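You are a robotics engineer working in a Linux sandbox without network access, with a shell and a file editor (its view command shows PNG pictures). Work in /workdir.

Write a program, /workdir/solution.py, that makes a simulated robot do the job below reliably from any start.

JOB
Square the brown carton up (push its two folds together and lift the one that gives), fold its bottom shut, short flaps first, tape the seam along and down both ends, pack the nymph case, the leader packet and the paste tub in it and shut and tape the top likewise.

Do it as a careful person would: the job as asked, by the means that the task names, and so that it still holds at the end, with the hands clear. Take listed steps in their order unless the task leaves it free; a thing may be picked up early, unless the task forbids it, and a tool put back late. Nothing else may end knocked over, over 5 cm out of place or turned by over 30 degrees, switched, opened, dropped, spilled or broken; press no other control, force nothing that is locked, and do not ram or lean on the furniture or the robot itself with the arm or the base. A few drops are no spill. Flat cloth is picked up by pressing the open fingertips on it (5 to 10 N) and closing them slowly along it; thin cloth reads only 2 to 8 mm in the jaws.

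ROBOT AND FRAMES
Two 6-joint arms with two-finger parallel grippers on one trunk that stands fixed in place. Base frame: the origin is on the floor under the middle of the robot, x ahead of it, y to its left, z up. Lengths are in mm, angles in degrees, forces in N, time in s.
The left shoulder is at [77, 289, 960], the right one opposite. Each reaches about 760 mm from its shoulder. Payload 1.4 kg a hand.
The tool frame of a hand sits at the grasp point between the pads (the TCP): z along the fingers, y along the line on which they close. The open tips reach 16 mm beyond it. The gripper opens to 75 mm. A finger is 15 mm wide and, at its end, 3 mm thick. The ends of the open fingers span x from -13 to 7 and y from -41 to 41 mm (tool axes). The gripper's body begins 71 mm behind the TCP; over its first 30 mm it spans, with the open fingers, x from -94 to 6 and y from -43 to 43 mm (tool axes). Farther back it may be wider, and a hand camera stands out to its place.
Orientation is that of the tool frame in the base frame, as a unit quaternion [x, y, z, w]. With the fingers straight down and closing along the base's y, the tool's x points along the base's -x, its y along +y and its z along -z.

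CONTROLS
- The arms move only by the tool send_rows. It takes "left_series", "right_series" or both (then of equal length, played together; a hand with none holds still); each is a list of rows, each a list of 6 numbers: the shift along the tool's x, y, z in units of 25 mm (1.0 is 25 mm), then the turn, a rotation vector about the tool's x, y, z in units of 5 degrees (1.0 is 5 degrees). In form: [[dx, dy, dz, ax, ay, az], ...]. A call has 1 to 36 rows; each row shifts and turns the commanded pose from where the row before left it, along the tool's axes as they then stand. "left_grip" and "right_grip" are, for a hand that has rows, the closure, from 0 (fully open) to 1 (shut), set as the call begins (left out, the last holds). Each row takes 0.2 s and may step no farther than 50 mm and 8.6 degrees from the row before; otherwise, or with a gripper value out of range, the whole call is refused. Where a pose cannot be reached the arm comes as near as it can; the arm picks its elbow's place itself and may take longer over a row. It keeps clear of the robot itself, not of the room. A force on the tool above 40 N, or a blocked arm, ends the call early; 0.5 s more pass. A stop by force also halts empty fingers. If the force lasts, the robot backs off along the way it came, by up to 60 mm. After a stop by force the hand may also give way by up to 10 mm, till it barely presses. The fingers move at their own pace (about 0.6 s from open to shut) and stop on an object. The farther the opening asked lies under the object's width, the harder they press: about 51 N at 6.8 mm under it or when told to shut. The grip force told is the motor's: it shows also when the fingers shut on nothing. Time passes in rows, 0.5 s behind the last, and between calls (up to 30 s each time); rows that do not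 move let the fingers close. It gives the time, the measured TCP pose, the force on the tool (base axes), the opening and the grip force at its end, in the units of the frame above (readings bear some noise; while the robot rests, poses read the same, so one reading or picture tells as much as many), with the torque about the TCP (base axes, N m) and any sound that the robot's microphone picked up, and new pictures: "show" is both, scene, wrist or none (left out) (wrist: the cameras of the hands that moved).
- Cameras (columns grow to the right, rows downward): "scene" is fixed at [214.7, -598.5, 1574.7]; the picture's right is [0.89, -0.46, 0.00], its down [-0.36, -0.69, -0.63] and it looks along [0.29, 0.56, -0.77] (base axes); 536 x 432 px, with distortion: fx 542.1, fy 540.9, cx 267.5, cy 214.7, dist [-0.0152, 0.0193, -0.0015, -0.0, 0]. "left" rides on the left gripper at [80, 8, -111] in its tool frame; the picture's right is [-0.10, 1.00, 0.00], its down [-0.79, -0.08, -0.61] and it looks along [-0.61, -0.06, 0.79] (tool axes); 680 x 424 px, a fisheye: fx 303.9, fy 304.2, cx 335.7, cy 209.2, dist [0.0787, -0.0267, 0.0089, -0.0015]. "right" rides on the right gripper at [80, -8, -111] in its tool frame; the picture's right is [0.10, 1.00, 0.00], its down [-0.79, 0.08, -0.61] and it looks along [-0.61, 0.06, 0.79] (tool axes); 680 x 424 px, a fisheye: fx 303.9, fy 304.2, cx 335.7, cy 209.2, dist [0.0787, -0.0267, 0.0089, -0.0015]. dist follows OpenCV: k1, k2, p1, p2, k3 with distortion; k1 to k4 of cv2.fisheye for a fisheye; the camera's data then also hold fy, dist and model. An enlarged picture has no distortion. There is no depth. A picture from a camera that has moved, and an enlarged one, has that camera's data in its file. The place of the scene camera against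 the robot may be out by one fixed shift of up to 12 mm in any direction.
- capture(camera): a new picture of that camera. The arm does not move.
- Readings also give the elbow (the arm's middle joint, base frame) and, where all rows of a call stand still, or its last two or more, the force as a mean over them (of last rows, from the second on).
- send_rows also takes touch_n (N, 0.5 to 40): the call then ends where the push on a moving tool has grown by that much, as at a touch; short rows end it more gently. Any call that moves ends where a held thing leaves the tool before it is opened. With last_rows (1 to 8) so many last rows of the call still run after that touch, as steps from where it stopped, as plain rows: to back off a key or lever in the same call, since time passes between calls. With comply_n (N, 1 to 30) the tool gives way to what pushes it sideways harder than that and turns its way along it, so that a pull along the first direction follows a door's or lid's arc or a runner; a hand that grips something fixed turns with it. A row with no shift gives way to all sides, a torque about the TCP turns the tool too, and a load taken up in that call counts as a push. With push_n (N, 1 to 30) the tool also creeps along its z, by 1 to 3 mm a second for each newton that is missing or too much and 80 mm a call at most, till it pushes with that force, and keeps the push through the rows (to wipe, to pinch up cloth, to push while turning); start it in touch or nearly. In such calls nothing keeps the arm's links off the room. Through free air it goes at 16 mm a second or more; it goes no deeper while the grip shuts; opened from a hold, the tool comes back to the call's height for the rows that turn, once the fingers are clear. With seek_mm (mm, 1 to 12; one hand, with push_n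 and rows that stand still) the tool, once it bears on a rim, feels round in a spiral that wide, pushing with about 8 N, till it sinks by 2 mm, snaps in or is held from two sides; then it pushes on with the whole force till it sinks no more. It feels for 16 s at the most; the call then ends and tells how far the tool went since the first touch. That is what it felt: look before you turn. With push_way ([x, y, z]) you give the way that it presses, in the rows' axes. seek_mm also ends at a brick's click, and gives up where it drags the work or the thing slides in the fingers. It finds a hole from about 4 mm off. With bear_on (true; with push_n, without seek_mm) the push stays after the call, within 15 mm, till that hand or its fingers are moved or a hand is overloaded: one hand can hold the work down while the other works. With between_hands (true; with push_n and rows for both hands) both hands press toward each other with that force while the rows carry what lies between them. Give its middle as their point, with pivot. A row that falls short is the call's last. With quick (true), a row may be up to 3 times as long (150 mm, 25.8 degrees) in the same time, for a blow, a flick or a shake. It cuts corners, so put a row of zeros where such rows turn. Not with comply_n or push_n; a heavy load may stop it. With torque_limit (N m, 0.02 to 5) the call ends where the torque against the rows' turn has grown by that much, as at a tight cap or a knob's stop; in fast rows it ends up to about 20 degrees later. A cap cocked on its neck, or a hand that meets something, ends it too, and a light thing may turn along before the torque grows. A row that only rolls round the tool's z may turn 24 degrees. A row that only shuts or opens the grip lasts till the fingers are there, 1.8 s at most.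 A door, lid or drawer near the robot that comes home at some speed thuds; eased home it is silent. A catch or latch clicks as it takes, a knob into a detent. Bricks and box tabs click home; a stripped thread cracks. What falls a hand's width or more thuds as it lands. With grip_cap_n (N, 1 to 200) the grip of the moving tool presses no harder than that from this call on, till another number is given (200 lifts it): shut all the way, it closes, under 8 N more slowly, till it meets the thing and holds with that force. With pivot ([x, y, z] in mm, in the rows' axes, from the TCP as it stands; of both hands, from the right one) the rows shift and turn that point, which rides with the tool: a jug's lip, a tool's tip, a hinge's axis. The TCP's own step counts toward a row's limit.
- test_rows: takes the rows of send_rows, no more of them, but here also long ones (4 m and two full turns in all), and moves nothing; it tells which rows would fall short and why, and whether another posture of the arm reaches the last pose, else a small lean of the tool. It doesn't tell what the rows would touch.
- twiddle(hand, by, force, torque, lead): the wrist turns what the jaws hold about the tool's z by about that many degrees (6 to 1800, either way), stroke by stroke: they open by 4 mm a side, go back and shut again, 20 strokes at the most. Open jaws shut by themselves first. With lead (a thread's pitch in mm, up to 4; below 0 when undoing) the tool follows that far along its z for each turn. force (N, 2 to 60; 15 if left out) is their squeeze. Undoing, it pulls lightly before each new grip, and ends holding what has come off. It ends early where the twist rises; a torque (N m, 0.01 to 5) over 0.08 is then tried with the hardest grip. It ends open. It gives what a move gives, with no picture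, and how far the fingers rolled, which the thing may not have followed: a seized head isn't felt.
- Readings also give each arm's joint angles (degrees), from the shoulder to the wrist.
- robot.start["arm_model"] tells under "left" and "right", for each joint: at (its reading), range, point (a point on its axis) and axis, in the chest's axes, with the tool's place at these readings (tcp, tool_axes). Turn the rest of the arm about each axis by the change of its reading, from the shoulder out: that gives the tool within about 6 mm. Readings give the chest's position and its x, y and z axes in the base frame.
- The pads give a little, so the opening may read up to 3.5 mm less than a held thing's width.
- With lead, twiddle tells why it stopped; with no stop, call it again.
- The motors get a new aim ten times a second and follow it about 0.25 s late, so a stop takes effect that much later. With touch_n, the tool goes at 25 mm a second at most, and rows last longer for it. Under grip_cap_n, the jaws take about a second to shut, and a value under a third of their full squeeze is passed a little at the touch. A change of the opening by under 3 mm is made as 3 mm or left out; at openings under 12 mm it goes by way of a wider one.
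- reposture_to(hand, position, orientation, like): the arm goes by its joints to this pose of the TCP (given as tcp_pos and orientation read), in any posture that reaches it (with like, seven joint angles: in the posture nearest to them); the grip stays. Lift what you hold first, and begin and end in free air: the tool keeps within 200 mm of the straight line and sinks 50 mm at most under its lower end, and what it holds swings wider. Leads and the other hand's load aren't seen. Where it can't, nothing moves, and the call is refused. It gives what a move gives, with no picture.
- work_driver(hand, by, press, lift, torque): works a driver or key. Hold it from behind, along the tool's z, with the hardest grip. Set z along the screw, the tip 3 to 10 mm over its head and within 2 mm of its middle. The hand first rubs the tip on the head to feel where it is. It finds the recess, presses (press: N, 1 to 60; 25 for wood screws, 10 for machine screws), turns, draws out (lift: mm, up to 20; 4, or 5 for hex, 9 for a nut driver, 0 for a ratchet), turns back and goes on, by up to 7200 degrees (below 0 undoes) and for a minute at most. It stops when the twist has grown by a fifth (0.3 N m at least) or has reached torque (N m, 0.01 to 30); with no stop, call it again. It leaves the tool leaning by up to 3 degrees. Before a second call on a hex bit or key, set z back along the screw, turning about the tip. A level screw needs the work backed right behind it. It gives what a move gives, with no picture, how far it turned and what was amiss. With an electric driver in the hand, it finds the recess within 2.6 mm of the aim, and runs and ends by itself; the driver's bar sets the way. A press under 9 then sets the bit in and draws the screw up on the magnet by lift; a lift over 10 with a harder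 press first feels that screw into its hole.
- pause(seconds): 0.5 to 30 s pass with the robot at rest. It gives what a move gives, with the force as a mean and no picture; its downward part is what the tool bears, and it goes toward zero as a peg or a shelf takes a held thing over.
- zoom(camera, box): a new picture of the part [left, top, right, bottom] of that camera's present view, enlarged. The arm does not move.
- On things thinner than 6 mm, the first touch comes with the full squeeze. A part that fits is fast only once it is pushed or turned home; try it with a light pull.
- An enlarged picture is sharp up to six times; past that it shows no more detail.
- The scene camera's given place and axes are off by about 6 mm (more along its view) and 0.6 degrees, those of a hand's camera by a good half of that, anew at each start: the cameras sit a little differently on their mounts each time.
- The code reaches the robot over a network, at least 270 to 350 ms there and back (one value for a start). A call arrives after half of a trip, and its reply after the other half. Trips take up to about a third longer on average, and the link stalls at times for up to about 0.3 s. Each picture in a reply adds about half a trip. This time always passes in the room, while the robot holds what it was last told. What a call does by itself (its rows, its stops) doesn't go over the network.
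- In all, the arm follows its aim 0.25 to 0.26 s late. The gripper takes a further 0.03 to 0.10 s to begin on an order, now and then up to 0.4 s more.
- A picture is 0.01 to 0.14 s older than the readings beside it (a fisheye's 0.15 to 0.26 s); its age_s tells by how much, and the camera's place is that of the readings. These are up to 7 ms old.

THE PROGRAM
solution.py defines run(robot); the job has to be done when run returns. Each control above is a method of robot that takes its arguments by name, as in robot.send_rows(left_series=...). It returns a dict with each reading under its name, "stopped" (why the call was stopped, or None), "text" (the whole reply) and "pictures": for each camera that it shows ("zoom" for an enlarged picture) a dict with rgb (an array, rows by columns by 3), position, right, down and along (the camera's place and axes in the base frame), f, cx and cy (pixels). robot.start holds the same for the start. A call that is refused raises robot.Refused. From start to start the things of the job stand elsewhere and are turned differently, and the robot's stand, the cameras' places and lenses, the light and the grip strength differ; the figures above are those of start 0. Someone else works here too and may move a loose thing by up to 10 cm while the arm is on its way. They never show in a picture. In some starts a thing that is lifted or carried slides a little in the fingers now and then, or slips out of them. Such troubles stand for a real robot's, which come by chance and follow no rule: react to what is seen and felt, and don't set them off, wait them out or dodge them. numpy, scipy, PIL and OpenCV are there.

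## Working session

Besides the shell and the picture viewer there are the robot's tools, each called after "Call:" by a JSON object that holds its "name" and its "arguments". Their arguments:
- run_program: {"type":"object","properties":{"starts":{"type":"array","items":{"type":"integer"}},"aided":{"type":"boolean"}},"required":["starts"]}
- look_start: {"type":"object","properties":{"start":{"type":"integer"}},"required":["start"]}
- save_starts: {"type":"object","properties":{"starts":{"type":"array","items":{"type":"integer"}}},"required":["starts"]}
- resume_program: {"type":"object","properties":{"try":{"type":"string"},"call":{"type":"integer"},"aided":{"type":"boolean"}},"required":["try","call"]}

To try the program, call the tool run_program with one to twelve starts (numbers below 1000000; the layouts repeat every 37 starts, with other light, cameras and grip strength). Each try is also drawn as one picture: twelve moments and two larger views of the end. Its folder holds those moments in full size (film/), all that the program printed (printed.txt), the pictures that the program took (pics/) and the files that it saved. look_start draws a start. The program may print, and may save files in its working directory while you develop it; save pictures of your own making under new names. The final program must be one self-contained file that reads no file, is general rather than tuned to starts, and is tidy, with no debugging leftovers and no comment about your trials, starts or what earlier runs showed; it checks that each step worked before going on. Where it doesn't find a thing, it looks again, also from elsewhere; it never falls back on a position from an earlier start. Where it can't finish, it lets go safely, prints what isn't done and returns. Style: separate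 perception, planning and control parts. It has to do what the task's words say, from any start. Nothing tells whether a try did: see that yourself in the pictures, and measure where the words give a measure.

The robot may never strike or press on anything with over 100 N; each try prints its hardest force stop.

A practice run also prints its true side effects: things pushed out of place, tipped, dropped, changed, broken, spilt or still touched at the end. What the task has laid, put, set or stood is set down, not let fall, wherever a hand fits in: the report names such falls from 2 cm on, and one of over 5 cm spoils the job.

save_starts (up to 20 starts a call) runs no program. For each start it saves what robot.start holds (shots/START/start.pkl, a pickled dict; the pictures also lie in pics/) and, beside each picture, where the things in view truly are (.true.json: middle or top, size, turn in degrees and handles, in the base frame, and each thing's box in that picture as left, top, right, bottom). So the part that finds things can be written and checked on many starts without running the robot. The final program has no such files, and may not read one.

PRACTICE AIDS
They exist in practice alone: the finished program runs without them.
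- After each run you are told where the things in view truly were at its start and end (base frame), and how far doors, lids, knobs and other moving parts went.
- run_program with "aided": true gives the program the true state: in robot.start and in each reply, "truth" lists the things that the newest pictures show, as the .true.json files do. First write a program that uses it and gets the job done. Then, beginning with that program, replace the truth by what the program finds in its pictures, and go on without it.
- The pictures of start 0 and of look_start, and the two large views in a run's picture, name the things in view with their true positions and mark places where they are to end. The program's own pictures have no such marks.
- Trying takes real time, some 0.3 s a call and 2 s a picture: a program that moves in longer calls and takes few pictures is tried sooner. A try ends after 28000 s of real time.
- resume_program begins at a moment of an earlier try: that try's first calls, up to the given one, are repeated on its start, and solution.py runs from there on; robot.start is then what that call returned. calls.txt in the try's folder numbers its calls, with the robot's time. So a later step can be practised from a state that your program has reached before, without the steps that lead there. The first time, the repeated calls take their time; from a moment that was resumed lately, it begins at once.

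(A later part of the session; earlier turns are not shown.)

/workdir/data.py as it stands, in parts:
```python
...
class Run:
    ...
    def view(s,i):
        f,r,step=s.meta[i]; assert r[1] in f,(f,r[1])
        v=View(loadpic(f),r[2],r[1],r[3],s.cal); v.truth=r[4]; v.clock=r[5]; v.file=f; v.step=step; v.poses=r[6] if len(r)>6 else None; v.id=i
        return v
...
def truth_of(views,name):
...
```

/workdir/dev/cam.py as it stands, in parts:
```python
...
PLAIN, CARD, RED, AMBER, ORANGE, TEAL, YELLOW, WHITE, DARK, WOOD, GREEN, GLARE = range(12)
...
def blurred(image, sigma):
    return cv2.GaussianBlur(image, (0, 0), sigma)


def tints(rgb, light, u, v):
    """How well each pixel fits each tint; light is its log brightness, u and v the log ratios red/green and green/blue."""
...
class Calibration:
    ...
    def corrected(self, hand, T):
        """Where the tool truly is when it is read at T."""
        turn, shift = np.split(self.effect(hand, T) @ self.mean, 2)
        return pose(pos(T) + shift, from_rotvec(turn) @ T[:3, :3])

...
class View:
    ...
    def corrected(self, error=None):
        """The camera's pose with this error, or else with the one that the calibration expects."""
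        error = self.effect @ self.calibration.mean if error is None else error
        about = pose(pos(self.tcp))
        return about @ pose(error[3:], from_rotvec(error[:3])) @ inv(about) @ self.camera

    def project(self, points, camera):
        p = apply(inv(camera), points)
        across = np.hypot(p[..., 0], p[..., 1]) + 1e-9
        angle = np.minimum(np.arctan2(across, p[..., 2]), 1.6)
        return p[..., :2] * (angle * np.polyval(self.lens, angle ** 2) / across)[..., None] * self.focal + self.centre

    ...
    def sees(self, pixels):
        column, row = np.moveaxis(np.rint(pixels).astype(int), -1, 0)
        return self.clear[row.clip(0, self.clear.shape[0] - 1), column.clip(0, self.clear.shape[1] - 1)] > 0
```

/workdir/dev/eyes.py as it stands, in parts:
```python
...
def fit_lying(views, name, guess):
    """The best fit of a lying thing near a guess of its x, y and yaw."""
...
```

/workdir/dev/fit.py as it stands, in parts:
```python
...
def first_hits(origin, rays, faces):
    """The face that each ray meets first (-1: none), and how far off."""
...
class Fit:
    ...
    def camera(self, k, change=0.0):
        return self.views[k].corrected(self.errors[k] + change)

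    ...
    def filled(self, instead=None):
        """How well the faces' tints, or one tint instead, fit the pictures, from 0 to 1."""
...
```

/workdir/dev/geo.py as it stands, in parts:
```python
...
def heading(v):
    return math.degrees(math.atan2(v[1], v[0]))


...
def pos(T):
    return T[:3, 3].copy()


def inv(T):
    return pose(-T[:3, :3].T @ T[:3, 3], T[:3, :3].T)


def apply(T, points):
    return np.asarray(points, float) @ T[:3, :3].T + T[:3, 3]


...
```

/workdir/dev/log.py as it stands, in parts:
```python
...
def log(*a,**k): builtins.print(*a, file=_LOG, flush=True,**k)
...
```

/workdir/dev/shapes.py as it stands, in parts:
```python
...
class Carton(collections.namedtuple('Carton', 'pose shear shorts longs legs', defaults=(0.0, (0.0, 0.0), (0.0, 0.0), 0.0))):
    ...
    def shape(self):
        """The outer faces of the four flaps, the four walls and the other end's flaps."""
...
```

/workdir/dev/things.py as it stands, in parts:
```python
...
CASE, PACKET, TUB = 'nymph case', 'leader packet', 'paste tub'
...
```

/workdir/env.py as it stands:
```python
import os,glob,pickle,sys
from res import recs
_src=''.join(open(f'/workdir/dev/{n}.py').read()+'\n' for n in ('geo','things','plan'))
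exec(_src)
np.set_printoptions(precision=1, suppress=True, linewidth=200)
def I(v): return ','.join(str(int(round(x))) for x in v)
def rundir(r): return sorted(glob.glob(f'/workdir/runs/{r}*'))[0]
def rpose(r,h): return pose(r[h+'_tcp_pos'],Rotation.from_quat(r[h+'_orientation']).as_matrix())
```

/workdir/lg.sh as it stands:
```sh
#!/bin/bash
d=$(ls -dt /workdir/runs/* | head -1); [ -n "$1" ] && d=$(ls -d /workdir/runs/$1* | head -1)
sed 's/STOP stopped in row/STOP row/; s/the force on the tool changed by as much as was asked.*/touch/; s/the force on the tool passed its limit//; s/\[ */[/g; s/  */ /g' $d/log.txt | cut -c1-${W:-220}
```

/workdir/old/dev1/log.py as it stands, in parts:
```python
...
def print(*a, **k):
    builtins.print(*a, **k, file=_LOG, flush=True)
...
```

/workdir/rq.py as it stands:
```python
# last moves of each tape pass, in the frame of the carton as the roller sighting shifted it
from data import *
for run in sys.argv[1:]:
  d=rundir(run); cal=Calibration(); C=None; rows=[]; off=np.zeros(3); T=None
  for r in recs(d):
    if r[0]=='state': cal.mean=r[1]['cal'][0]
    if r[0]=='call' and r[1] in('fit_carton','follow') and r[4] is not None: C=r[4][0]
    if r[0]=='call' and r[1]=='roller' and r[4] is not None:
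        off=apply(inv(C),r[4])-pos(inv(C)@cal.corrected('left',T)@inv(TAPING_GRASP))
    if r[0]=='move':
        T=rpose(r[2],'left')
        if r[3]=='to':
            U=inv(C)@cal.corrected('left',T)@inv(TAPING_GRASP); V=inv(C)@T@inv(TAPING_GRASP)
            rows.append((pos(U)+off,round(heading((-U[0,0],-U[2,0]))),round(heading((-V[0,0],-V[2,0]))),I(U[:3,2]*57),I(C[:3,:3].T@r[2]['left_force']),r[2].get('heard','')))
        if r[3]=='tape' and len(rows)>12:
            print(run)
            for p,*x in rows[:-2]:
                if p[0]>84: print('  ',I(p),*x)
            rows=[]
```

```bash
cd /workdir; cat dev/fit.py; cat pr.sh v1.py; ls runs | tail -20
```

```text
# ---------------------------------------------------------------- perception: fitting shapes to pictures

def first_hits(origin, rays, faces):
    """The face that each ray meets first (-1: none), and how far off."""
    corners = faces - origin
    sides = (rays @ np.cross(corners, np.roll(corners, -1, 1)).reshape(-1, 3).T).reshape(len(rays), -1, 4)
    normals = face_normals(faces)
    depth = (normals * corners[:, 0]).sum(1) / (rays @ normals.T + 1e-12)
    depth[~(((sides >= 0).all(2) | (sides <= 0).all(2)) & (depth > 0))] = 1e6
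    nearest = depth.min(1)
    return np.where(nearest < 1e6, depth.argmin(1), -1), nearest


def face_normals(faces):
    normals = np.cross(faces[:, 2] - faces[:, 0], faces[:, 3] - faces[:, 1])
    return normals / (np.linalg.norm(normals, axis=1, keepdims=True) + 1e-9)


def sampled(image, pixels):
    flat = np.asarray(pixels, np.float32).reshape(len(pixels), -1, 2)
    return cv2.remap(image, flat, None, cv2.INTER_LINEAR, borderMode=cv2.BORDER_REPLICATE).reshape(*pixels.shape[:-1], -1)


class Outline:
    """Points on those edges of a shape that a camera can see, with the tints on both sides."""

    def __init__(self, view, camera, shape, spacing):
        faces, tint = shape
        self.view, self.spacing = view, spacing
        corners = view.project(faces, camera)
        lengths = np.linalg.norm(np.roll(corners, -1, 1) - corners, axis=2).clip(0, 600)
        counts = np.ceil(lengths.ravel() / spacing - 0.3).astype(int)
        edge = np.repeat(np.arange(len(counts)), counts)
        self.face, self.side = np.divmod(edge, 4)
        self.share = (np.cumsum(counts)[edge] - np.arange(len(edge)) - 0.5) / counts[edge]
        self.keep(view.sees(view.project(self.points(faces), camera)))
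        self.inner = self.outer = self.face
        if len(self):
            self.keep_visible(camera, faces, tint)

    def __len__(self):
        return len(self.face)

    def keep(self, chosen):
        self.face, self.side, self.share = self.face[chosen], self.side[chosen], self.share[chosen]

    def keep_visible(self, camera, faces, tint):
        pixels, normals = self.image(faces, camera)
        rays = self.view.rays(np.vstack([pixels - 0.8 * normals, pixels + 0.8 * normals]), camera)
        (inner, outer), (near, far) = (a.reshape(2, -1) for a in first_hits(pos(camera), rays, faces))
        depth = np.linalg.norm(self.points(faces) - pos(camera), axis=1)
        ways = face_normals(faces)
        bent = np.abs((ways[inner] * ways[outer]).sum(1)) < cos(35)
        joined = np.abs(far - depth) < 3 + 0.012 * depth
        shows = np.where(joined, (bent | (tint[inner] != tint[outer])) & (inner > outer), far > depth)
        chosen = (inner == self.face) & shows
        self.keep(chosen)
        self.inner, self.outer = tint[inner[chosen]], np.where(outer < 0, PLAIN, tint[outer])[chosen]

    def points(self, faces, further=0.0):
        start, end = faces[self.face, self.side], faces[self.face, (self.side + 1) % 4]
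        return start + (self.share + further)[:, None] * (end - start)

    def image(self, faces, camera):
        """The points in the picture, and the normals that lead out of their faces."""
        points = self.points(faces)
        inward = points + 0.02 * (faces[self.face].mean(1) - points)
        pixels, ahead, within = self.view.project(np.stack([points, self.points(faces, 0.02), inward]), camera)
        normals = (ahead - pixels)[:, ::-1] * (1, -1)
        normals *= np.sign((normals * (pixels - within)).sum(1))[:, None]
        return pixels, normals / (np.linalg.norm(normals, axis=1, keepdims=True) + 1e-12)

    def evidence(self, pixels, normals, reach):
        """How much each place along the normals, up to reach pixels either way, looks like the edge."""
        steps = np.arange(-reach - 3, reach + 4)[:, None, None] * normals[:, None, None]
        places = pixels[:, None, None] + steps + vec(-3, -1, 1, 3)[:, None] * (normals[:, ::-1] * (1, -1))[:, None, None]
        colour = sampled(self.view.colour, places).mean(2)
        step = np.linalg.norm(colour[:, 4:-2] - colour[:, 2:-4], axis=2)
        tint = np.zeros(colour.shape[:2])
        for k in set(self.inner) | set(self.outer):
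            sign = (self.inner == k) * 1.0 - (self.outer == k)
            tint += sign[:, None] * sampled(self.view.tints[k], places).mean((2, 3))
        change = (tint[:, :-6] + tint[:, 1:-5] - tint[:, 5:-1] - tint[:, 6:]) / 2
        return step / (step + 0.15) + 0.5 * change

    def support(self, faces, camera, reach=2):
        """The evidence at each point, less what any place would give."""
        if not len(self):
            return np.zeros(0)
        return self.evidence(*self.image(faces, camera), reach).max(1) - 0.4


def edge_maps(view):
    """Pictures at a third of the size: the edges in each of eight directions, then the tints."""
    if not hasattr(view, 'maps'):
        smooth = blurred(view.colour, 1.2)
        dx, dy = (cv2.Sobel(smooth, -1, *order, scale=0.3) for order in ((1, 0), (0, 1)))
        steps = [np.linalg.norm(dx * cos(a) + dy * sin(a), axis=2) for a in np.arange(8) * 22.5]
        steps = [np.maximum(steps[k] - 0.8 * steps[k - 4], 0) for k in range(8)]
        edges = [blurred(cv2.dilate(s / (s + 0.08), np.ones((5, 5))), 2) for s in steps]
        maps = [(e - 0.8 * blurred(e, 12)) * view.clear for e in edges]
        maps += [0.5 * (blurred(t, 2) - 0.5 * blurred(t, 12)) * view.clear for t in view.tints]
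        view.maps = np.pad(np.array(maps, np.float32)[:, ::3, ::3], ((0, 0), (40, 40), (40, 40)))
    return view.maps


def best_shift(outline, faces, camera, slack):
    """The score and the shift in the picture at which an outline fits best; slack is the shift's spread."""
    pixels, normals = outline.image(faces, camera)
    reach = int(min(slack * 0.75, 16)) + 1
    windows = np.lib.stride_tricks.sliding_window_view(edge_maps(outline.view), (2 * reach + 1,) * 2, (1, 2))

    def total(layer, places):
        column, row = (np.rint(places / 3).astype(int) + 40 - reach).T
        return windows[layer, row.clip(0, windows.shape[1] - 1), column.clip(0, windows.shape[2] - 1)].sum(0)

    scores = total(np.rint(np.arctan2(normals[:, 1], normals[:, 0]) * 8 / np.pi).astype(int) % 8, pixels)
    for tint, sign in ((outline.inner, -1), (outline.outer, 1)):
        m = (outline.inner != outline.outer) & (tint != PLAIN)
        scores += total(8 + tint[m], (pixels + 4 * sign * normals)[m]) - total(8 + tint[m], (pixels - 4 * sign * normals)[m])
    shifts = 3.0 * np.stack(np.meshgrid(*[np.arange(-reach, reach + 1)] * 2), -1)
    scores = scores * outline.spacing - 12 * (shifts ** 2).sum(2) / slack ** 2
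    return scores.max(), shifts.reshape(-1, 2)[scores.argmax()]


class Fit:
    """Fits a shape's parameters, the first three being x, y and yaw, to pictures, together with the views' errors."""

    def __init__(self, views, shape, guess, spread):
        self.views, self.shape = views, shape
        self.guess, self.spread = vec(*guess), vec(*spread)
        self.expected, self.scatter = views[0].calibration.expect(views)
        self.params, self.errors = self.guess.copy(), self.expected.reshape(-1, 6)
        self.covariance = block_diag(np.diag(self.spread ** 2), self.scatter)
        self.score = self.share = -1.0

    def camera(self, k, change=0.0):
        return self.views[k].corrected(self.errors[k] + change)

    def outlines(self, spacing):
        shape = self.shape(self.params)
        return [Outline(view, self.camera(k), shape, spacing) for k, view in enumerate(self.views)]

    def search(self, reach, step, yaws, spacing=9):
        """Tries places and turns round the guess."""
        offsets = np.arange(-(reach // step), reach // step + 1) * step
        moves = [vec(x, y, 0) for x in offsets for y in offsets if np.hypot(x, y) < reach + step / 2]
        cameras, best = [self.camera(k) for k in range(len(self.views))], (-np.inf,)
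        ranges = np.linalg.norm([pos(c) - self.shape(self.guess)[0].mean((0, 1)) for c in cameras], axis=1)
        slacks = 6 * np.sqrt(np.diag(self.scatter).reshape(-1, 6)[:, :3].mean(1)) + 110 * step / ranges + 2
        for yaw in yaws:
            self.params = self.guess + yaw * (np.arange(len(self.guess)) == 2)
            faces, outlines = self.shape(self.params)[0], self.outlines(spacing)
            for move in moves:
                found = [best_shift(o, faces + move, c, slack) if len(o) else (0, np.zeros(2))
                         for o, c, slack in zip(outlines, cameras, slacks)]
                score = sum(f[0] for f in found) - 6 * ((vec(*move[:2], yaw) / self.spread[:3]) ** 2).sum()
                if score > best[0]:
                    best = score, self.params + np.r_[move[:2], np.zeros(len(self.guess) - 2)], found, outlines
        _, self.params, found, outlines = best
        faces = self.shape(self.params)[0]
        aims = []
        for outline, camera, (_, shift) in zip(outlines, cameras, found):
            pixels, normals = outline.image(faces, camera)
            aims.append((pixels + shift, normals, np.full(len(outline), 0.5)))
        self.solve(outlines, aims, 3)
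        return self

    def solve(self, outlines, aims, rounds=1):
        """Moves the outlines' points toward their aims: (pixels, normals, weights) for each picture."""
        n = len(self.params)
        prior = block_diag(np.diag(self.spread ** -2), np.linalg.inv(self.scatter))
        for _ in range(rounds):
            moved = [self.shape(self.params + 0.1 * d)[0] for d in np.vstack([np.zeros(n), np.eye(n)])]
            H, g = prior.copy(), prior @ np.r_[self.guess - self.params, self.expected - self.errors.ravel()]
            for k, (outline, (pixels, normals, weights)) in enumerate(zip(outlines, aims)):
                points = np.array([outline.points(faces) for faces in moved])
                images = np.vstack([outline.view.project(points, self.camera(k)),
                                    [outline.view.project(points[0], self.camera(k, 0.1 * d)) for d in np.eye(6)]])
                misses = ((pixels - images) * normals).sum(2)
                J, used = (misses[0] - misses[1:]) / 0.1, np.r_[:n, n + 6 * k:n + 6 * k + 6]
                H[np.ix_(used, used)] += J * weights @ J.T
                g[used] += J * weights @ misses[0]
            self.covariance = np.linalg.inv(H)
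            change = self.covariance @ g
            self.params, self.errors = self.params + change[:n], self.errors + change[n:].reshape(-1, 6)

    def refine(self, reaches=(9, 6, 4, 3), spacing=6):
        """Draws the outlines to the edges that lie near them."""
        for reach in reaches:
            faces, outlines, aims = self.shape(self.params)[0], self.outlines(spacing), []
            offsets = np.arange(-reach, reach + 1)
            for k, outline in enumerate(outlines):
                pixels, normals = outline.image(faces, self.camera(k))
                if not len(outline):
                    aims.append((pixels, normals, np.zeros(0)))
                    continue
                odds = np.exp(7 * (outline.evidence(pixels, normals, reach) - 0.45) - 1.5 * (offsets / reach) ** 2)
                mean = odds @ offsets / odds.sum(1)
                scatter = odds @ offsets ** 2 / odds.sum(1) - mean ** 2
                weights = odds.sum(1) / (odds.sum(1) + 1.5 * reach) / (3 + scatter) / (1 + (2 * mean / reach) ** 2)
                aims.append((pixels + mean[:, None] * normals, normals, weights * spacing / 12))
            self.solve(outlines, aims, 2)
        support = self.support(spacing)
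        self.score, self.share = support.sum() * spacing, (support > 0).sum() / (len(support) + 5)
        return self

    def support(self, spacing, reach=2):
        faces = self.shape(self.params)[0]
        return np.concatenate([o.support(faces, self.camera(k), reach) for k, o in enumerate(self.outlines(spacing))])

    def covered(self, k, tint):
        """How well a view's pixels within the shape fit a tint; shadow and glare tell nothing."""
        view = self.views[k]
        hit, _ = first_hits(np.zeros(3), view.mesh_rays, apply(inv(self.camera(k)), self.shape(self.params)[0]))
        column, row = view.mesh[hit >= 0].T
        return np.minimum(view.tints[tint, row, column] + 0.5 * view.tints[[DARK, GLARE]][:, row, column].max(0), 0.6) - 0.5

    def scan(self, index, values, tint):
        """Sets one parameter to the value that leaves the fewest edges missing; returns how far it moved."""
        before, scores = self.params[index], []
        for value in values:
            self.params[index] = value
            edges = np.clip(10 * self.support(6, 3) - 0.5, -2, 0.7).sum()
            inside = sum(self.covered(k, tint).sum() for k in range(len(self.views)))
            scores.append(edges + 2 * inside - min(abs(value - self.guess[index]) / 5, 8))
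        self.params[index] = self.guess[index] = values[np.argmax(scores)]
        return abs(self.params[index] - before)

    def fix(self, index, values):
        self.params[index] = self.guess[index] = values
        self.spread[index] = 0.01
        return self

    def doubt(self):
        return np.sqrt(np.diag(self.covariance))[:len(self.params)]

    def teach(self):
        """Passes on to the calibration what this fit has shown."""
        n = len(self.params)
        self.views[0].calibration.learn(self.views, self.errors.ravel(), self.covariance[n:, n:])

    def filled(self, instead=None):
        """How well the faces' tints, or one tint instead, fit the pictures, from 0 to 1."""
        faces, tint = self.shape(self.params)
        fits = [np.zeros(3)]
        for k, view in enumerate(self.views):
            corners = view.project(faces, self.camera(k)).reshape(-1, 2)
            pixels = np.stack(np.meshgrid(*np.linspace(corners.min(0), corners.max(0), 24).T), -1).reshape(-1, 2)
            hit, _ = first_hits(pos(self.camera(k)), view.rays(pixels, self.camera(k)), faces)
            chosen = (hit >= 0) & (tint[hit] != PLAIN) & view.sees(pixels)
            column, row = np.rint(pixels[chosen]).astype(int).T
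            fits.append(view.tints[instead or tint[hit[chosen]], row, column])
        return np.concatenate(fits).mean()
#!/bin/bash
# short digest of a run
W=${W:-150} /workdir/lg.sh $1 | grep -E '^==|!|pinch|^tape|^folds|^drag|^aside|^stowed|Error|Stuck' | cut -c1-${W:-150}
from data import *
R=Run(sys.argv[1]); ims=[R.view(int(a)).rgb[:,:,::-1].copy() for a in sys.argv[2:]]
sheet([np.clip(i*1.15,0,255).astype(np.uint8) for i in ims],2)
082_start10
083_start10
084_start10
085_start10
086_start37
086_start40
086_start54
086_start55
086_start59
086_start71
087_start1
087_start11
087_start19
087_start37
087_start4
087_start59
087_start7
087_start71
088_start71
089_start71
```

```bash
cd /workdir; export OMP_NUM_THREADS=1; cat data.py | head -70; cat fv.py; python3 v1.py 087_start4 1 3 4 5; ./pr.sh 087_start1 | tail -20
```

```text
import json,re
from env import *
SEEN=[]; FITS=[]; CONTRAST=[]
exec(open('/workdir/dev/cam.py').read())
def loadpic(f):
    p=json.load(open(f[:-4]+'.json')); p['rgb']=cv2.imread(f)[:,:,::-1].copy(); return p
class Run:
    def __init__(s,name):
        s.dir=rundir(name); s.name=s.dir.split('/')[-1]
        fs=sorted((f for f in glob.glob(s.dir+'/pics/*.png') if not os.path.basename(f).startswith('000')),key=lambda f:int(os.path.basename(f).split('_')[0]))
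        s.cal=Calibration(); s.meta=[]; s.calls=[]; k=0; step=0
        for r in recs(s.dir):
            if r[0]=='view': s.meta.append((fs[k],r,step)); k+=1
            elif r[0]=='skip': k+=1
            elif r[0]=='state': step=r[1]['k']
            elif r[0]=='call': s.calls.append((*r[1:],step))
    def view(s,i):
        f,r,step=s.meta[i]; assert r[1] in f,(f,r[1])
        v=View(loadpic(f),r[2],r[1],r[3],s.cal); v.truth=r[4]; v.clock=r[5]; v.file=f; v.step=step; v.poses=r[6] if len(r)>6 else None; v.id=i
        return v
def orthoview(v,x0,x1,y0,y1,z=TABLE,mm=2.0):
    xs=np.arange(x1,x0,-mm); ys=np.arange(y1,y0,-mm)
    G=np.stack(np.broadcast_arrays(xs[:,None],ys[None,:],z),-1).astype(float)
    uv=v.project(G,v.corrected()).astype(np.float32)
    return cv2.remap(v.rgb[:,:,::-1].copy(),uv[...,0],uv[...,1],cv2.INTER_LINEAR)
def grid(im,x1,y1,mm,step=100):
    for x in range(0,x1,step):
        r=int((x1-x)/mm); cv2.line(im,(0,r),(im.shape[1],r),(255,255,0),1) if 0 else None; cv2.putText(im,str(x),(2,r+4),0,0.35,(0,255,255),1)
        for y in range(-1000,y1,step):
            c=int((y1-y)/mm); cv2.circle(im,(c,r),1,(0,255,255),-1)
    for y in range(-1000,y1,step): cv2.putText(im,str(y),(int((y1-y)/mm)-10,10),0,0.35,(0,255,255),1)
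    return im
import collections,time
for _n in ('shapes','fit','eyes'): exec(compile(open(f'/workdir/dev/{_n}.py').read(),_n+'.py','exec'))
def draw(fit,k,scale=1):
    v=fit.views[k]; im=np.clip(v.rgb[:,:,::-1]*1.15,0,255).astype(np.uint8); im=cv2.resize(im,None,fx=scale,fy=scale)
    o=fit.outlines(4)[k]; faces=fit.shape(fit.params)[0]
    if len(o):
        p,n=o.image(faces,fit.camera(k)); s=o.support(faces,fit.camera(k))
        for q,a in zip(p,s): cv2.circle(im,tuple(np.rint((q+.5)*scale-.5).astype(int)),1,(0,255,0) if a>0 else (255,0,255),-1)
    return im
def sheet(ims,cols,name='view/a.png',scale=1):
    ims=[cv2.resize(i,None,fx=scale,fy=scale,interpolation=cv2.INTER_AREA) for i in ims]; ims+=[0*ims[0]]*(-len(ims)%cols)
    cv2.imwrite(name,np.vstack([np.hstack(ims[k:k+cols]) for k in range(0,len(ims),cols)]))
def truth_of(views,name):
    T={}
    for v in views: T.update(v.truth)
    if name==FLAT:
        if 'brown carton' in T: t=T['brown carton']; return placed(*t['centre'][:2],TABLE,t['yaw']+90)@pose((0,-70,0))
        for n,y in (('brown carton back wall',-70),('brown carton left wall',100)):
            if n in T: t=T[n]; return placed(*t['centre'][:2],TABLE,heading(t['axis'])+180)@pose((0,-y,0))
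        return None
    t=T.get('red tape gun' if name==GUN else name)
    return None if t is None else placed(*t['centre'],t['yaw'])@pose(-MIDDLE[name])
# fv.py RUN view-id... : redo the fit of these calls and draw it
from data import *
R=Run(sys.argv[1]); ims=[]
S=[r[1] for r in recs(R.dir) if r[0]=='state']
for a in sys.argv[2:]:
  for fn,ids,args,res,step in R.calls:
    if ids[0]==int(a) and fn in('fit_carton','follow','find'):
        s=[s for s in S if s['k']<=max(step,S[0]['k'])]
        if s and (step or S[0]['k']>1): R.cal.mean,R.cal.covariance=s[-1]['cal']
        vs=[R.view(i) for i in ids]
        K=fit_carton(vs,Carton(*args[0])) if fn=='fit_carton' else follow_carton(vs[0],Carton(*args[0]))[0] if fn=='follow' else find(vs,*args)
        f=FITS[0]; print(a,fn,K is not None,I(f.params),[f'{f.score:.0f} {f.share:.2f} {f.filled():.2f}' for f in FITS])
        ims+=[draw(f,k)[:330,60:620] for k in sorted({0,len(f.views)-1})]; break
sheet(ims,2)
 > fit_carton v35 410,32,846 yaw32 sh2 S102,95 L49,64 err 2,-1 1 f-1,1,2,0,14 !BAD [870 0.92 0.80]
#606 to l 338,-72,1097 d12,-12,22 r1,-3,1 F-5,6,-4 w22 m46 !left hand ou arm can: row 7 (row 7: the arm would meet the other arm; short by 4.0 mm and 
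tape | riprip | ripripripripriprip, ripripriprip | riprip
tape seen [100. 100. 100.] ['91,100', '80,88', '60,63']
== 5 turn the carton over
pinch 2.5
== 6 pack the items
stowed nymph case 1,52,-18
stowed leader packet 4,-41,-5
 > find v90 paste None! [131 0.87 0.65] [-7 0.00 0.00] [-31 0.12 0.00]
stowed paste tub 4,46,2
== 7 shut and tape the top
 > fit_carton v131 412,25,778 yaw28 sh-1 S108,108 L70,78 err 4,0 -0 f1,0,0,-21,-13 !BAD [693 0.85 0.85]
 > fit_carton v133 410,35,778 yaw30 sh-1 S108,114 L70,78 err 4,-1 0 f1,0,0,-20,-12 !BAD [689 0.84 0.85]
 > fit_carton v141 428,-2,778 yaw25 sh-0 S114,96 L70,75 err 4,-2 -0 f1,0,0,-20,-15 !BAD [663 0.86 0.85]
 > fit_carton v143 409,35,778 yaw30 sh-1 S114,96 L70,78 err 5,0 -0 f1,0,0,-21,-12 !BAD [696 0.85 0.86]
 > fit_carton v151 431,-8,778 yaw23 sh0 S114,102 L70,75 err 5,-3 -0 f1,0,0,-21,-14 !BAD [668 0.85 0.84]
!! Traceback (most recent call last):
 raise Stuck('the tape does not hold the seam')
<run_path>.Stuck: the tape does not hold the seam
```

View /workdir/view/a.png

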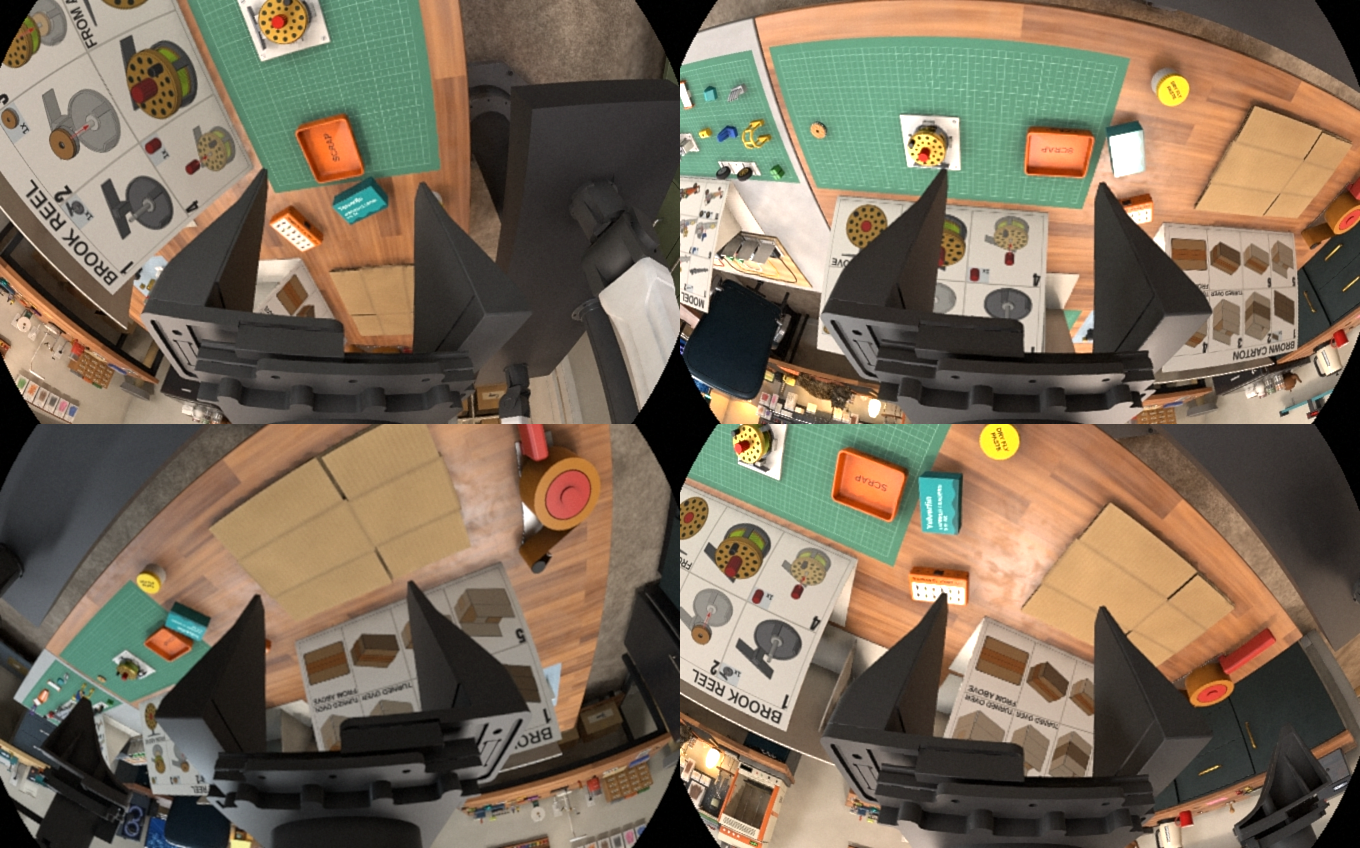

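```bash
cd /workdir; export OMP_NUM_THREADS=1; cat > t17.py <<'E'
from data import *
import pickle
out=[]
for run in sorted(glob.glob('runs/0[5-8]*')):
    try: R=Run(run.split('/')[-1])
    except Exception as e: continue
    if not R.meta or R.meta[0][2]!=0: continue
    for i in range(min(6,len(R.meta))):
        try: v=R.view(i)
        except Exception: break
        T=truth_of([v],PACKET) if v.truth else None
        if T is None: continue
        if np.linalg.norm(pos(v.camera)-pos(T))>560: continue
        rgb=blurred(np.float32(v.rgb),0.9); L=np.log(rgb+10); u=blurred(L[...,0]-L[...,1],.8); w=blurred(L[...,1]-L[...,2],.8)
        c=v.project(pos(T)+13*Z,v.corrected()); 
        if not v.sees(c): continue
        f=fit_lying([v],PACKET,(*pos(T)[:2],heading(T[:3,0])))
        if f.share<0.8: continue
        faces,_=f.shape(f.params); hit,_=first_hits(np.zeros(3),v.mesh_rays,apply(inv(f.camera(0)),faces)); col,row=v.mesh[hit>=0].T
        if len(col)<8: continue
        g=v.tints[GREEN]>0.9; g&=v.clear>0
        out.append((R.name,i,v.hand,np.percentile(u[row,col],(25,50,75)).round(2),np.percentile(w[row,col],(25,50,75)).round(2),round(float(f.filled()),2),np.median(u[g]).round(2),np.median(w[g]).round(2)))
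        print(*out[-1],flush=True)
E
timeout 550 python3 t17.py > t17.out 2>&1; wc -l t17.out; sort -k12,12n t17.out | awk '{print}' | python3 -c "
import sys,re
L=[l for l in sys.stdin if '[' in l]
L.sort(key=lambda l: float(l.split(']')[-1].split()[0]))
print(''.join(L[:14])); print(''.join(L[-4:]))"
```

```text
79 t17.out
087_start4 1 right [-0.8 -0.7 -0.5] [0. 0. 0.] 0.21 -0.36 0.2
087_start4 5 right [-0.8 -0.6 -0.3] [0.  0.  0.1] 0.33 -0.36 0.2
087_start4 3 right [-0.1 -0.  -0. ] [0. 0. 0.] 0.48 -0.36 0.2
086_start40 4 left [-0.5 -0.4 -0.2] [-0. -0.  0.] 0.66 -0.38 0.16
086_start55 1 right [-1.2 -0.9 -0.7] [-0. -0. -0.] 0.71 -0.44 0.16
075_start34 3 right [-0.4 -0.2 -0.1] [-0. -0. -0.] 0.75 -0.45 0.08
086_start59 5 right [-0.4 -0.3 -0.2] [-0.1 -0.1 -0. ] 0.77 -0.46 0.1
087_start59 5 right [-0.4 -0.3 -0.2] [-0.1 -0.1 -0. ] 0.77 -0.46 0.1
087_start1 5 right [-0.2 -0.   0. ] [-0.  0.  0.] 0.77 -0.45 0.09
057_start10 2 left [-0.4 -0.3 -0.2] [-0.1 -0.1 -0. ] 0.78 -0.41 0.1
076_start3 4 left [-0.6 -0.4 -0.3] [-0.1 -0.  -0. ] 0.79 -0.34 0.1
083_start10 4 left [-0.4 -0.2 -0.1] [-0.1 -0.  -0. ] 0.8 -0.42 0.1
075_start3 2 left [-0.6 -0.4 -0.3] [-0.1 -0.  -0. ] 0.8 -0.34 0.1
077_start3 4 left [-0.6 -0.4 -0.3] [-0.1 -0.  -0. ] 0.8 -0.34 0.1

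078_start18 1 right [-1.1 -1.  -0.7] [-0.1 -0.1 -0.1] 0.98 -0.47 0.08
079_start18 1 right [-1.1 -1.  -0.7] [-0.1 -0.1 -0.1] 0.98 -0.47 0.08
075_start17 5 right [-1.4 -1.2 -0.7] [-0.1 -0.1 -0.1] 0.99 -1.23 -0.11
075_start17 4 right [-1.  -0.8 -0.6] [-0.1 -0.1 -0.1] 0.99 -0.45 0.09
```

```bash
cd /workdir; W=190 ./lg.sh 087_start1 | sed -n '/== 7/,$p' | grep -v '^#' | head -40; ls runs/087_start1 runs/087_start1/film | head -30
```

```text
== 7 shut and tape the top
 > fit_carton v97 417,28,778 yaw31 sh-1 S88,106 L-2,1 err 5,-2 0 f0,1,1,0,2 [897 0.97 0.79]
 > fit_carton v99 424,18,778 yaw33 sh-1 S89,107 L0,52 err 5,-3 0 f0,1,2,2,2 [856 0.96 0.80]
 > fit_carton v101 423,20,778 yaw33 sh-1 S89,106 L53,52 err 5,-1 0 f0,2,1,1,2 [900 0.96 0.80]
 > fit_carton v103 408,34,778 yaw32 sh-1 S89,106 L53,51 err 3,0 0 f0,2,2,1,2 [901 0.95 0.81]
 > find v105 tape g 467,281,759 yaw-61 err -3,4 -0 [547 0.94 0.46]
 > fit_carton v106 410,28,778 yaw30 sh-1 S98,98 L90,90 err 3,-1 -0 f0,0,0,0,8 [893 0.94 0.83]
 > find v108 tape g 469,272,759 yaw-61 err -2,-6 -0 [931 0.96 0.86]
 > follow v109 410,28,778 yaw30 sh-1 S98,98 L90,90 err 2,0 -0 f0,0,0,0,7 [600 0.94 0.93]
 > roller pred -100,29,139 seen - true -98,41,148 [600 0.94 0.93]
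 > follow v110 410,28,778 yaw30 sh-1 S98,98 L90,90 err 2,0 -0 f0,0,0,0,7 [580 0.94 0.92]
 > roller pred -79,-1,87 seen -75,14,98 true -76,12,96 [356 0.93 0.26]
 > fit_carton v111 451,-64,778 yaw3 sh-1 S94,102 L54,52 err 5,-1 0 f0,6,-2,1,2 [269 0.63 0.72] [844 0.96 0.81]
 > fit_carton v113 407,34,778 yaw31 sh-1 S89,103 L54,51 err 4,1 0 f0,2,-1,1,2 [910 0.96 0.83]
 > find v115 tape g 473,280,759 yaw-61 err -3,4 0 [563 0.95 0.45]
 > fit_carton v116 410,25,778 yaw28 sh-1 S98,98 L90,90 err 4,-1 -0 f0,0,0,0,8 [875 0.94 0.84]
 > find v118 tape g 474,272,759 yaw-61 err -2,-4 0 [933 0.96 0.86]
 > follow v119 409,25,778 yaw28 sh-1 S98,98 L90,90 err 2,-1 -0 f0,0,0,0,8 [572 0.92 0.93]
 > roller pred -103,27,137 seen - true -99,39,147 [572 0.92 0.93]
 > follow v120 409,25,778 yaw28 sh-1 S98,98 L90,90 err 2,-1 -0 f0,0,0,0,8 [523 0.96 0.92]
 > roller pred -79,-1,87 seen -76,13,101 true -77,11,97 [361 0.93 0.29]
 > follow v121 409,25,778 yaw28 sh-1 S98,98 L90,90 err 2,-1 -0 f0,0,0,0,8 [554 0.95 0.92]
 > roller pred -90,4,76 seen -89,4,78 true -88,2,75 [325 0.94 0.31]
 > follow v122 410,25,778 yaw28 sh-1 S98,98 L90,90 err 2,0 -0 f0,0,0,0,0 [458 0.81 0.92]
 > roller pred -87,-5,60 seen -89,-7,61 true -90,-7,58 [270 0.83 0.25]
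 > follow v123 410,25,778 yaw28 sh-1 S98,98 L90,90 err 2,0 -0 f0,0,0,0,0 [407 0.74 0.88]
 > roller pred -67,-2,60 seen -70,-2,60 true -72,-3,58 [220 0.69 0.25]
 > follow v124 410,25,778 yaw28 sh-1 S98,98 L90,90 err 2,0 -0 f0,0,0,0,0 [348 0.68 0.80]
 > roller pred -42,2,60 seen -41,2,60 true -43,1,58 [215 0.70 0.39]
 > follow v125 408,27,778 yaw29 sh-1 S98,98 L90,90 err 0,2 0 f0,0,0,0,0 [411 0.93 0.94]
 > roller pred -18,0,60 seen - true -18,-3,59 [37 0.51 0.24]
 > follow v126 408,27,778 yaw29 sh-1 S98,98 L90,90 err 0,2 0 f0,0,0,0,0 [361 0.91 0.96]
 > roller pred 6,3,60 seen - true 9,3,59 [361 0.91 0.96]
 > follow v127 407,27,778 yaw29 sh-2 S98,98 L90,90 err 0,2 0 f-1,0,0,0,0 [303 0.79 0.93]
 > roller pred 34,-4,60 seen - true 39,-5,59 [303 0.79 0.93]
 > follow v128 407,27,778 yaw29 sh-3 S98,98 L90,90 err -1,1 0 f-1,0,0,0,0 [294 0.77 0.91]
 > roller pred 60,-12,60 seen - true 68,-11,59 [294 0.77 0.91]
 > follow v129 407,30,778 yaw29 sh-2 S98,98 L90,90 err 0,4 0 f-1,0,0,0,0 [500 0.92 0.91]
 > roller pred 60,-17,60 seen 77,-9,61 true 73,-16,58 [232 0.72 0.68]
 > follow v130 407,30,778 yaw29 sh-2 S98,98 L90,90 err 0,5 0 f0,0,0,0,0 [454 0.80 0.91]
runs/087_start1:
calls.txt
film
film.png
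log.txt
pics
printed.txt
rec.pkl
solution.py

runs/087_start1/film:
00_0s.png
01_59s.png
02_95s.png
03_190s.png
04_295s.png
05_418s.png
06_655s.png
07_849s.png
08_1049s.png
09_1298s.png
10_1526s.png
11_1855s.png
```

```bash
cd /workdir; export OMP_NUM_THREADS=1; W=200 ./lg.sh 087_start1 | sed -n '/== 7/,$p' | sed -n '/follow v110/,/fit_carton v111/p' | cut -c1-200; W=200 ./lg.sh 087_start1 | grep -E '^tape'; python3 fv.py 087_start1 131 133
```

```text
 > follow v110 410,28,778 yaw30 sh-1 S98,98 L90,90 err 2,0 -0 f0,0,0,0,7 [580 0.94 0.92]
 > roller pred -79,-1,87 seen -75,14,98 true -76,12,96 [356 0.93 0.26]
#1348 to l 304,-52,1044 d-26,13,14 r6,2,0 F0,0,-3 w22 m30 
#1349 to l 312,-54,1007 d-21,11,13 r6,2,1 F0,0,-2 w22 m25 
#1351 to l 318,-52,970 d-17,9,13 r6,2,1 F-1,0,-2 w22 m20 
#1352 to l 315,-52,971 d-16,8,14 r5,2,1 F0,0,-3 w22 m20 
#1353 to l 313,-49,971 d-16,8,14 r5,2,1 F2,-2,-6 w22 m19 
#1354 to l 312,-48,970 d-16,8,13 r5,2,1 F2,-2,-4 w22 m19 
#1356 to l 322,-41,973 d-34,-1,11 r2,9,-3 F-7,-1,-5 w22 m19 rip
#1358 to l 319,-42,1000 d-35,0,14 r1,8,-4 F-4,-3,-7 w22 m21 rip
#1360 to l 329,-28,1030 d-24,8,22 r2,2,0 F1,0,-6 w22 m22 
#1363 retreat r 483,-35,854 d2,9,3 r3,0,-1 F-4,2,2 w0 m33 
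#1366 retreat l 311,-25,1131 d-30,18,19 r3,2,1 F1,0,-6 w22 m44 snap
#1373 carry l 406,469,943 d-10,15,-5 r2,0,0 F-3,-1,-5 w22 m14 
#1377 carry l 416,452,780 d-1,-3,-2 r1,2,0 F0,0,-4 w22 m35 
#1378 release l 417,452,755 d7,-7,1 r0,0,0 F-4,-1,3 w22 m35 
#1380 release l 421,453,755 d11,-6,1 r0,0,0 F0,0,2 w60 m35 
#1382 release l 416,467,862 d6,8,-4 r1,-1,2 F0,0,-2 w60 m30 
#1384 tape_seam r 486,-42,959 d4,2,-1 r2,-1,0 F-5,-1,0 w0 m10 
#1389 watch l 314,181,1021 d-12,13,17 r1,0,2 F0,0,-2 w75 m19 r 323,-116,1001 d-3,-5,-3 r1,1,-1 F1,1,1 w75 m31 
 > fit_carton v111 451,-64,778 yaw3 sh-1 S94,102 L54,52 err 5,-1 0 f0,6,-2,1,2 [269 0.63 0.72] [844 0.96 0.81]
tape ground 295.0 635.0 0,0,0,-1,4,1,-1 0,0,0,2,1,1,1
tape | riprip | ripripripripriprip, ripripriprip | riprip
tape seen [100. 100. 100.] ['91,100', '80,88', '60,63']
131 fit_carton True 411,25,0,-1,102,102,70,76 ['680 0.85 0.85']
133 fit_carton True 409,35,-2,0,114,114,70,78 ['686 0.85 0.85']
```

View /workdir/view/a.png

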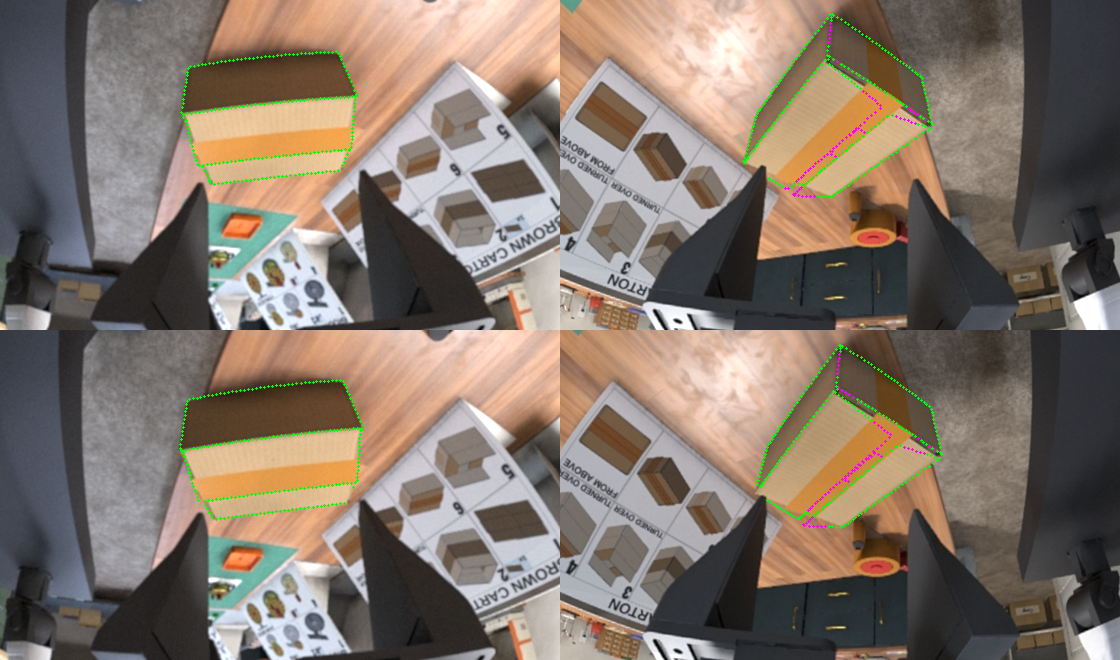

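```bash
cd /workdir; export OMP_NUM_THREADS=1; W=200 ./lg.sh 087_start1 | sed -n '/== 7/,$p' | sed -n '/follow v127/,/fit_carton v131/p' | cut -c1-170; cat rp.py; python3 rq.py 087_start1 087_start37 087_start59 087_start7 | cut -c1-220
```

```text
 > follow v127 407,27,778 yaw29 sh-2 S98,98 L90,90 err 0,2 0 f-1,0,0,0,0 [303 0.79 0.93]
 > roller pred 34,-4,60 seen - true 39,-5,59 [303 0.79 0.93]
#1530 to l 528,77,1007 d-7,-1,43 r0,-1,1 F-3,1,3 w22 m35 rip
 > follow v128 407,27,778 yaw29 sh-3 S98,98 L90,90 err -1,1 0 f-1,0,0,0,0 [294 0.77 0.91]
 > roller pred 60,-12,60 seen - true 68,-11,59 [294 0.77 0.91]
#1533 to l 567,101,986 d-9,-6,46 r-1,3,0 F-2,0,4 w22 m29 
#1535 steady r 391,6,863 d-1,2,-1 r1,1,1 F4,1,-1 w0 m29 
#1537 steady r 389,-3,839 d0,12,15 r4,1,0 F1,-5,19 w0 m30 
 > follow v129 407,30,778 yaw29 sh-2 S98,98 L90,90 err 0,4 0 f-1,0,0,0,0 [500 0.92 0.91]
 > roller pred 60,-17,60 seen 77,-9,61 true 73,-16,58 [232 0.72 0.68]
#1540 to l 598,119,965 d-6,-9,47 r-1,4,0 F-3,0,3 w22 m25 rip
 > follow v130 407,30,778 yaw29 sh-2 S98,98 L90,90 err 0,5 0 f0,0,0,0,0 [454 0.80 0.91]
 > roller pred 82,-10,60 seen 86,-12,61 true 79,-18,59 [236 0.74 0.78]
#1542 to l 605,131,963 d-5,-9,48 r-2,4,0 F-3,-1,3 w22 m24 
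#1544 to l 618,145,965 d0,-6,38 r2,-3,1 F-4,0,-3 w22 m20 
#1545 to l 623,144,972 d-3,-6,36 r1,-1,1 F-1,0,-6 w22 m20 
#1547 to l 626,144,977 d-3,-5,34 r1,-1,1 F0,-1,-6 w22 m21 
#1548 to l 629,143,980 d-3,-4,34 r1,-1,1 F3,0,-5 w22 m21 
#1549 to l 629,142,981 d-4,-4,33 r1,-1,1 F1,0,-6 w22 m21 
#1550 to l 633,141,956 d-4,-7,38 r1,0,1 F-5,1,-3 w22 m21 
#1552 to l 635,141,958 d-2,-7,38 r1,0,1 F-4,0,-3 w22 m21 
#1553 to l 635,142,957 d-1,-7,37 r1,0,1 F1,1,-4 w22 m21 
#1554 to l 634,142,956 d-1,-7,36 r1,0,1 F2,0,-4 w22 m21 
#1555 to l 633,143,955 d-1,-7,35 r1,0,1 F2,0,-4 w22 m21 
#1558 retreat r 445,-107,861 d3,4,-3 r1,-1,-1 F-3,0,0 w0 m33 
#1563 retreat l 537,107,1133 d-19,9,34 r1,1,0 F1,0,-4 w22 m31 snap
#1570 carry l 408,468,942 d-7,14,-6 r2,0,-1 F-4,-2,-5 w22 m14 
#1574 carry l 417,451,779 d1,-4,-3 r1,2,0 F0,0,-3 w22 m35 
#1576 release l 418,452,754 d8,-8,0 r0,0,0 F-1,1,4 w22 m35 
#1577 release l 421,454,753 d11,-6,-1 r0,-1,0 F-1,0,1 w60 m35 
#1578 release l 418,466,859 d8,7,-7 r1,-2,1 F1,-1,-1 w60 m30 
#1581 tape_seam r 446,-111,969 d4,0,-5 r1,-1,-1 F-1,0,-2 w0 m9 
#1586 watch l 313,181,1021 d-11,12,17 r1,-1,2 F2,0,1 w75 m19 r 323,-112,1001 d-1,-3,-3 r1,1,-2 F2,1,1 w74 m31 
 > fit_carton v131 412,25,778 yaw28 sh-1 S108,108 L70,78 err 4,0 -0 f1,0,0,-21,-13 !BAD [693 0.85 0.85]
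# roller path from the record: rp.py RUN T0 T1
from data import *
d=rundir(sys.argv[1]); cal=Calibration(); C=None
for r in recs(d):
    if r[0]=='state': cal.mean=r[1]['cal'][0]
    if r[0]=='call' and r[1] in('fit_carton','follow') and r[4] is not None: C=r[4][0]
    if r[0]=='move' and float(sys.argv[2])<=r[2]['clock']<=float(sys.argv[3]) and r[3] in('to','tape','carry'):
        T=rpose(r[2],'left'); f=lambda T:I(pos(inv(C)@T@inv(TAPING_GRASP)))
        U=inv(C)@T@inv(TAPING_GRASP)
        print(round(r[2]['clock']),r[3],'sent',f(r[1]['left']),'read',f(T),'cal',f(cal.corrected('left',T)),'pitch',round(heading((-U[0,0],-U[2,0]))),'F',I(C[:3,:3].T@r[2]['left_force']),'q',I(r[2]['left_joint angles']),r[2].get('heard',''))
print(cal.mean[:13])
```

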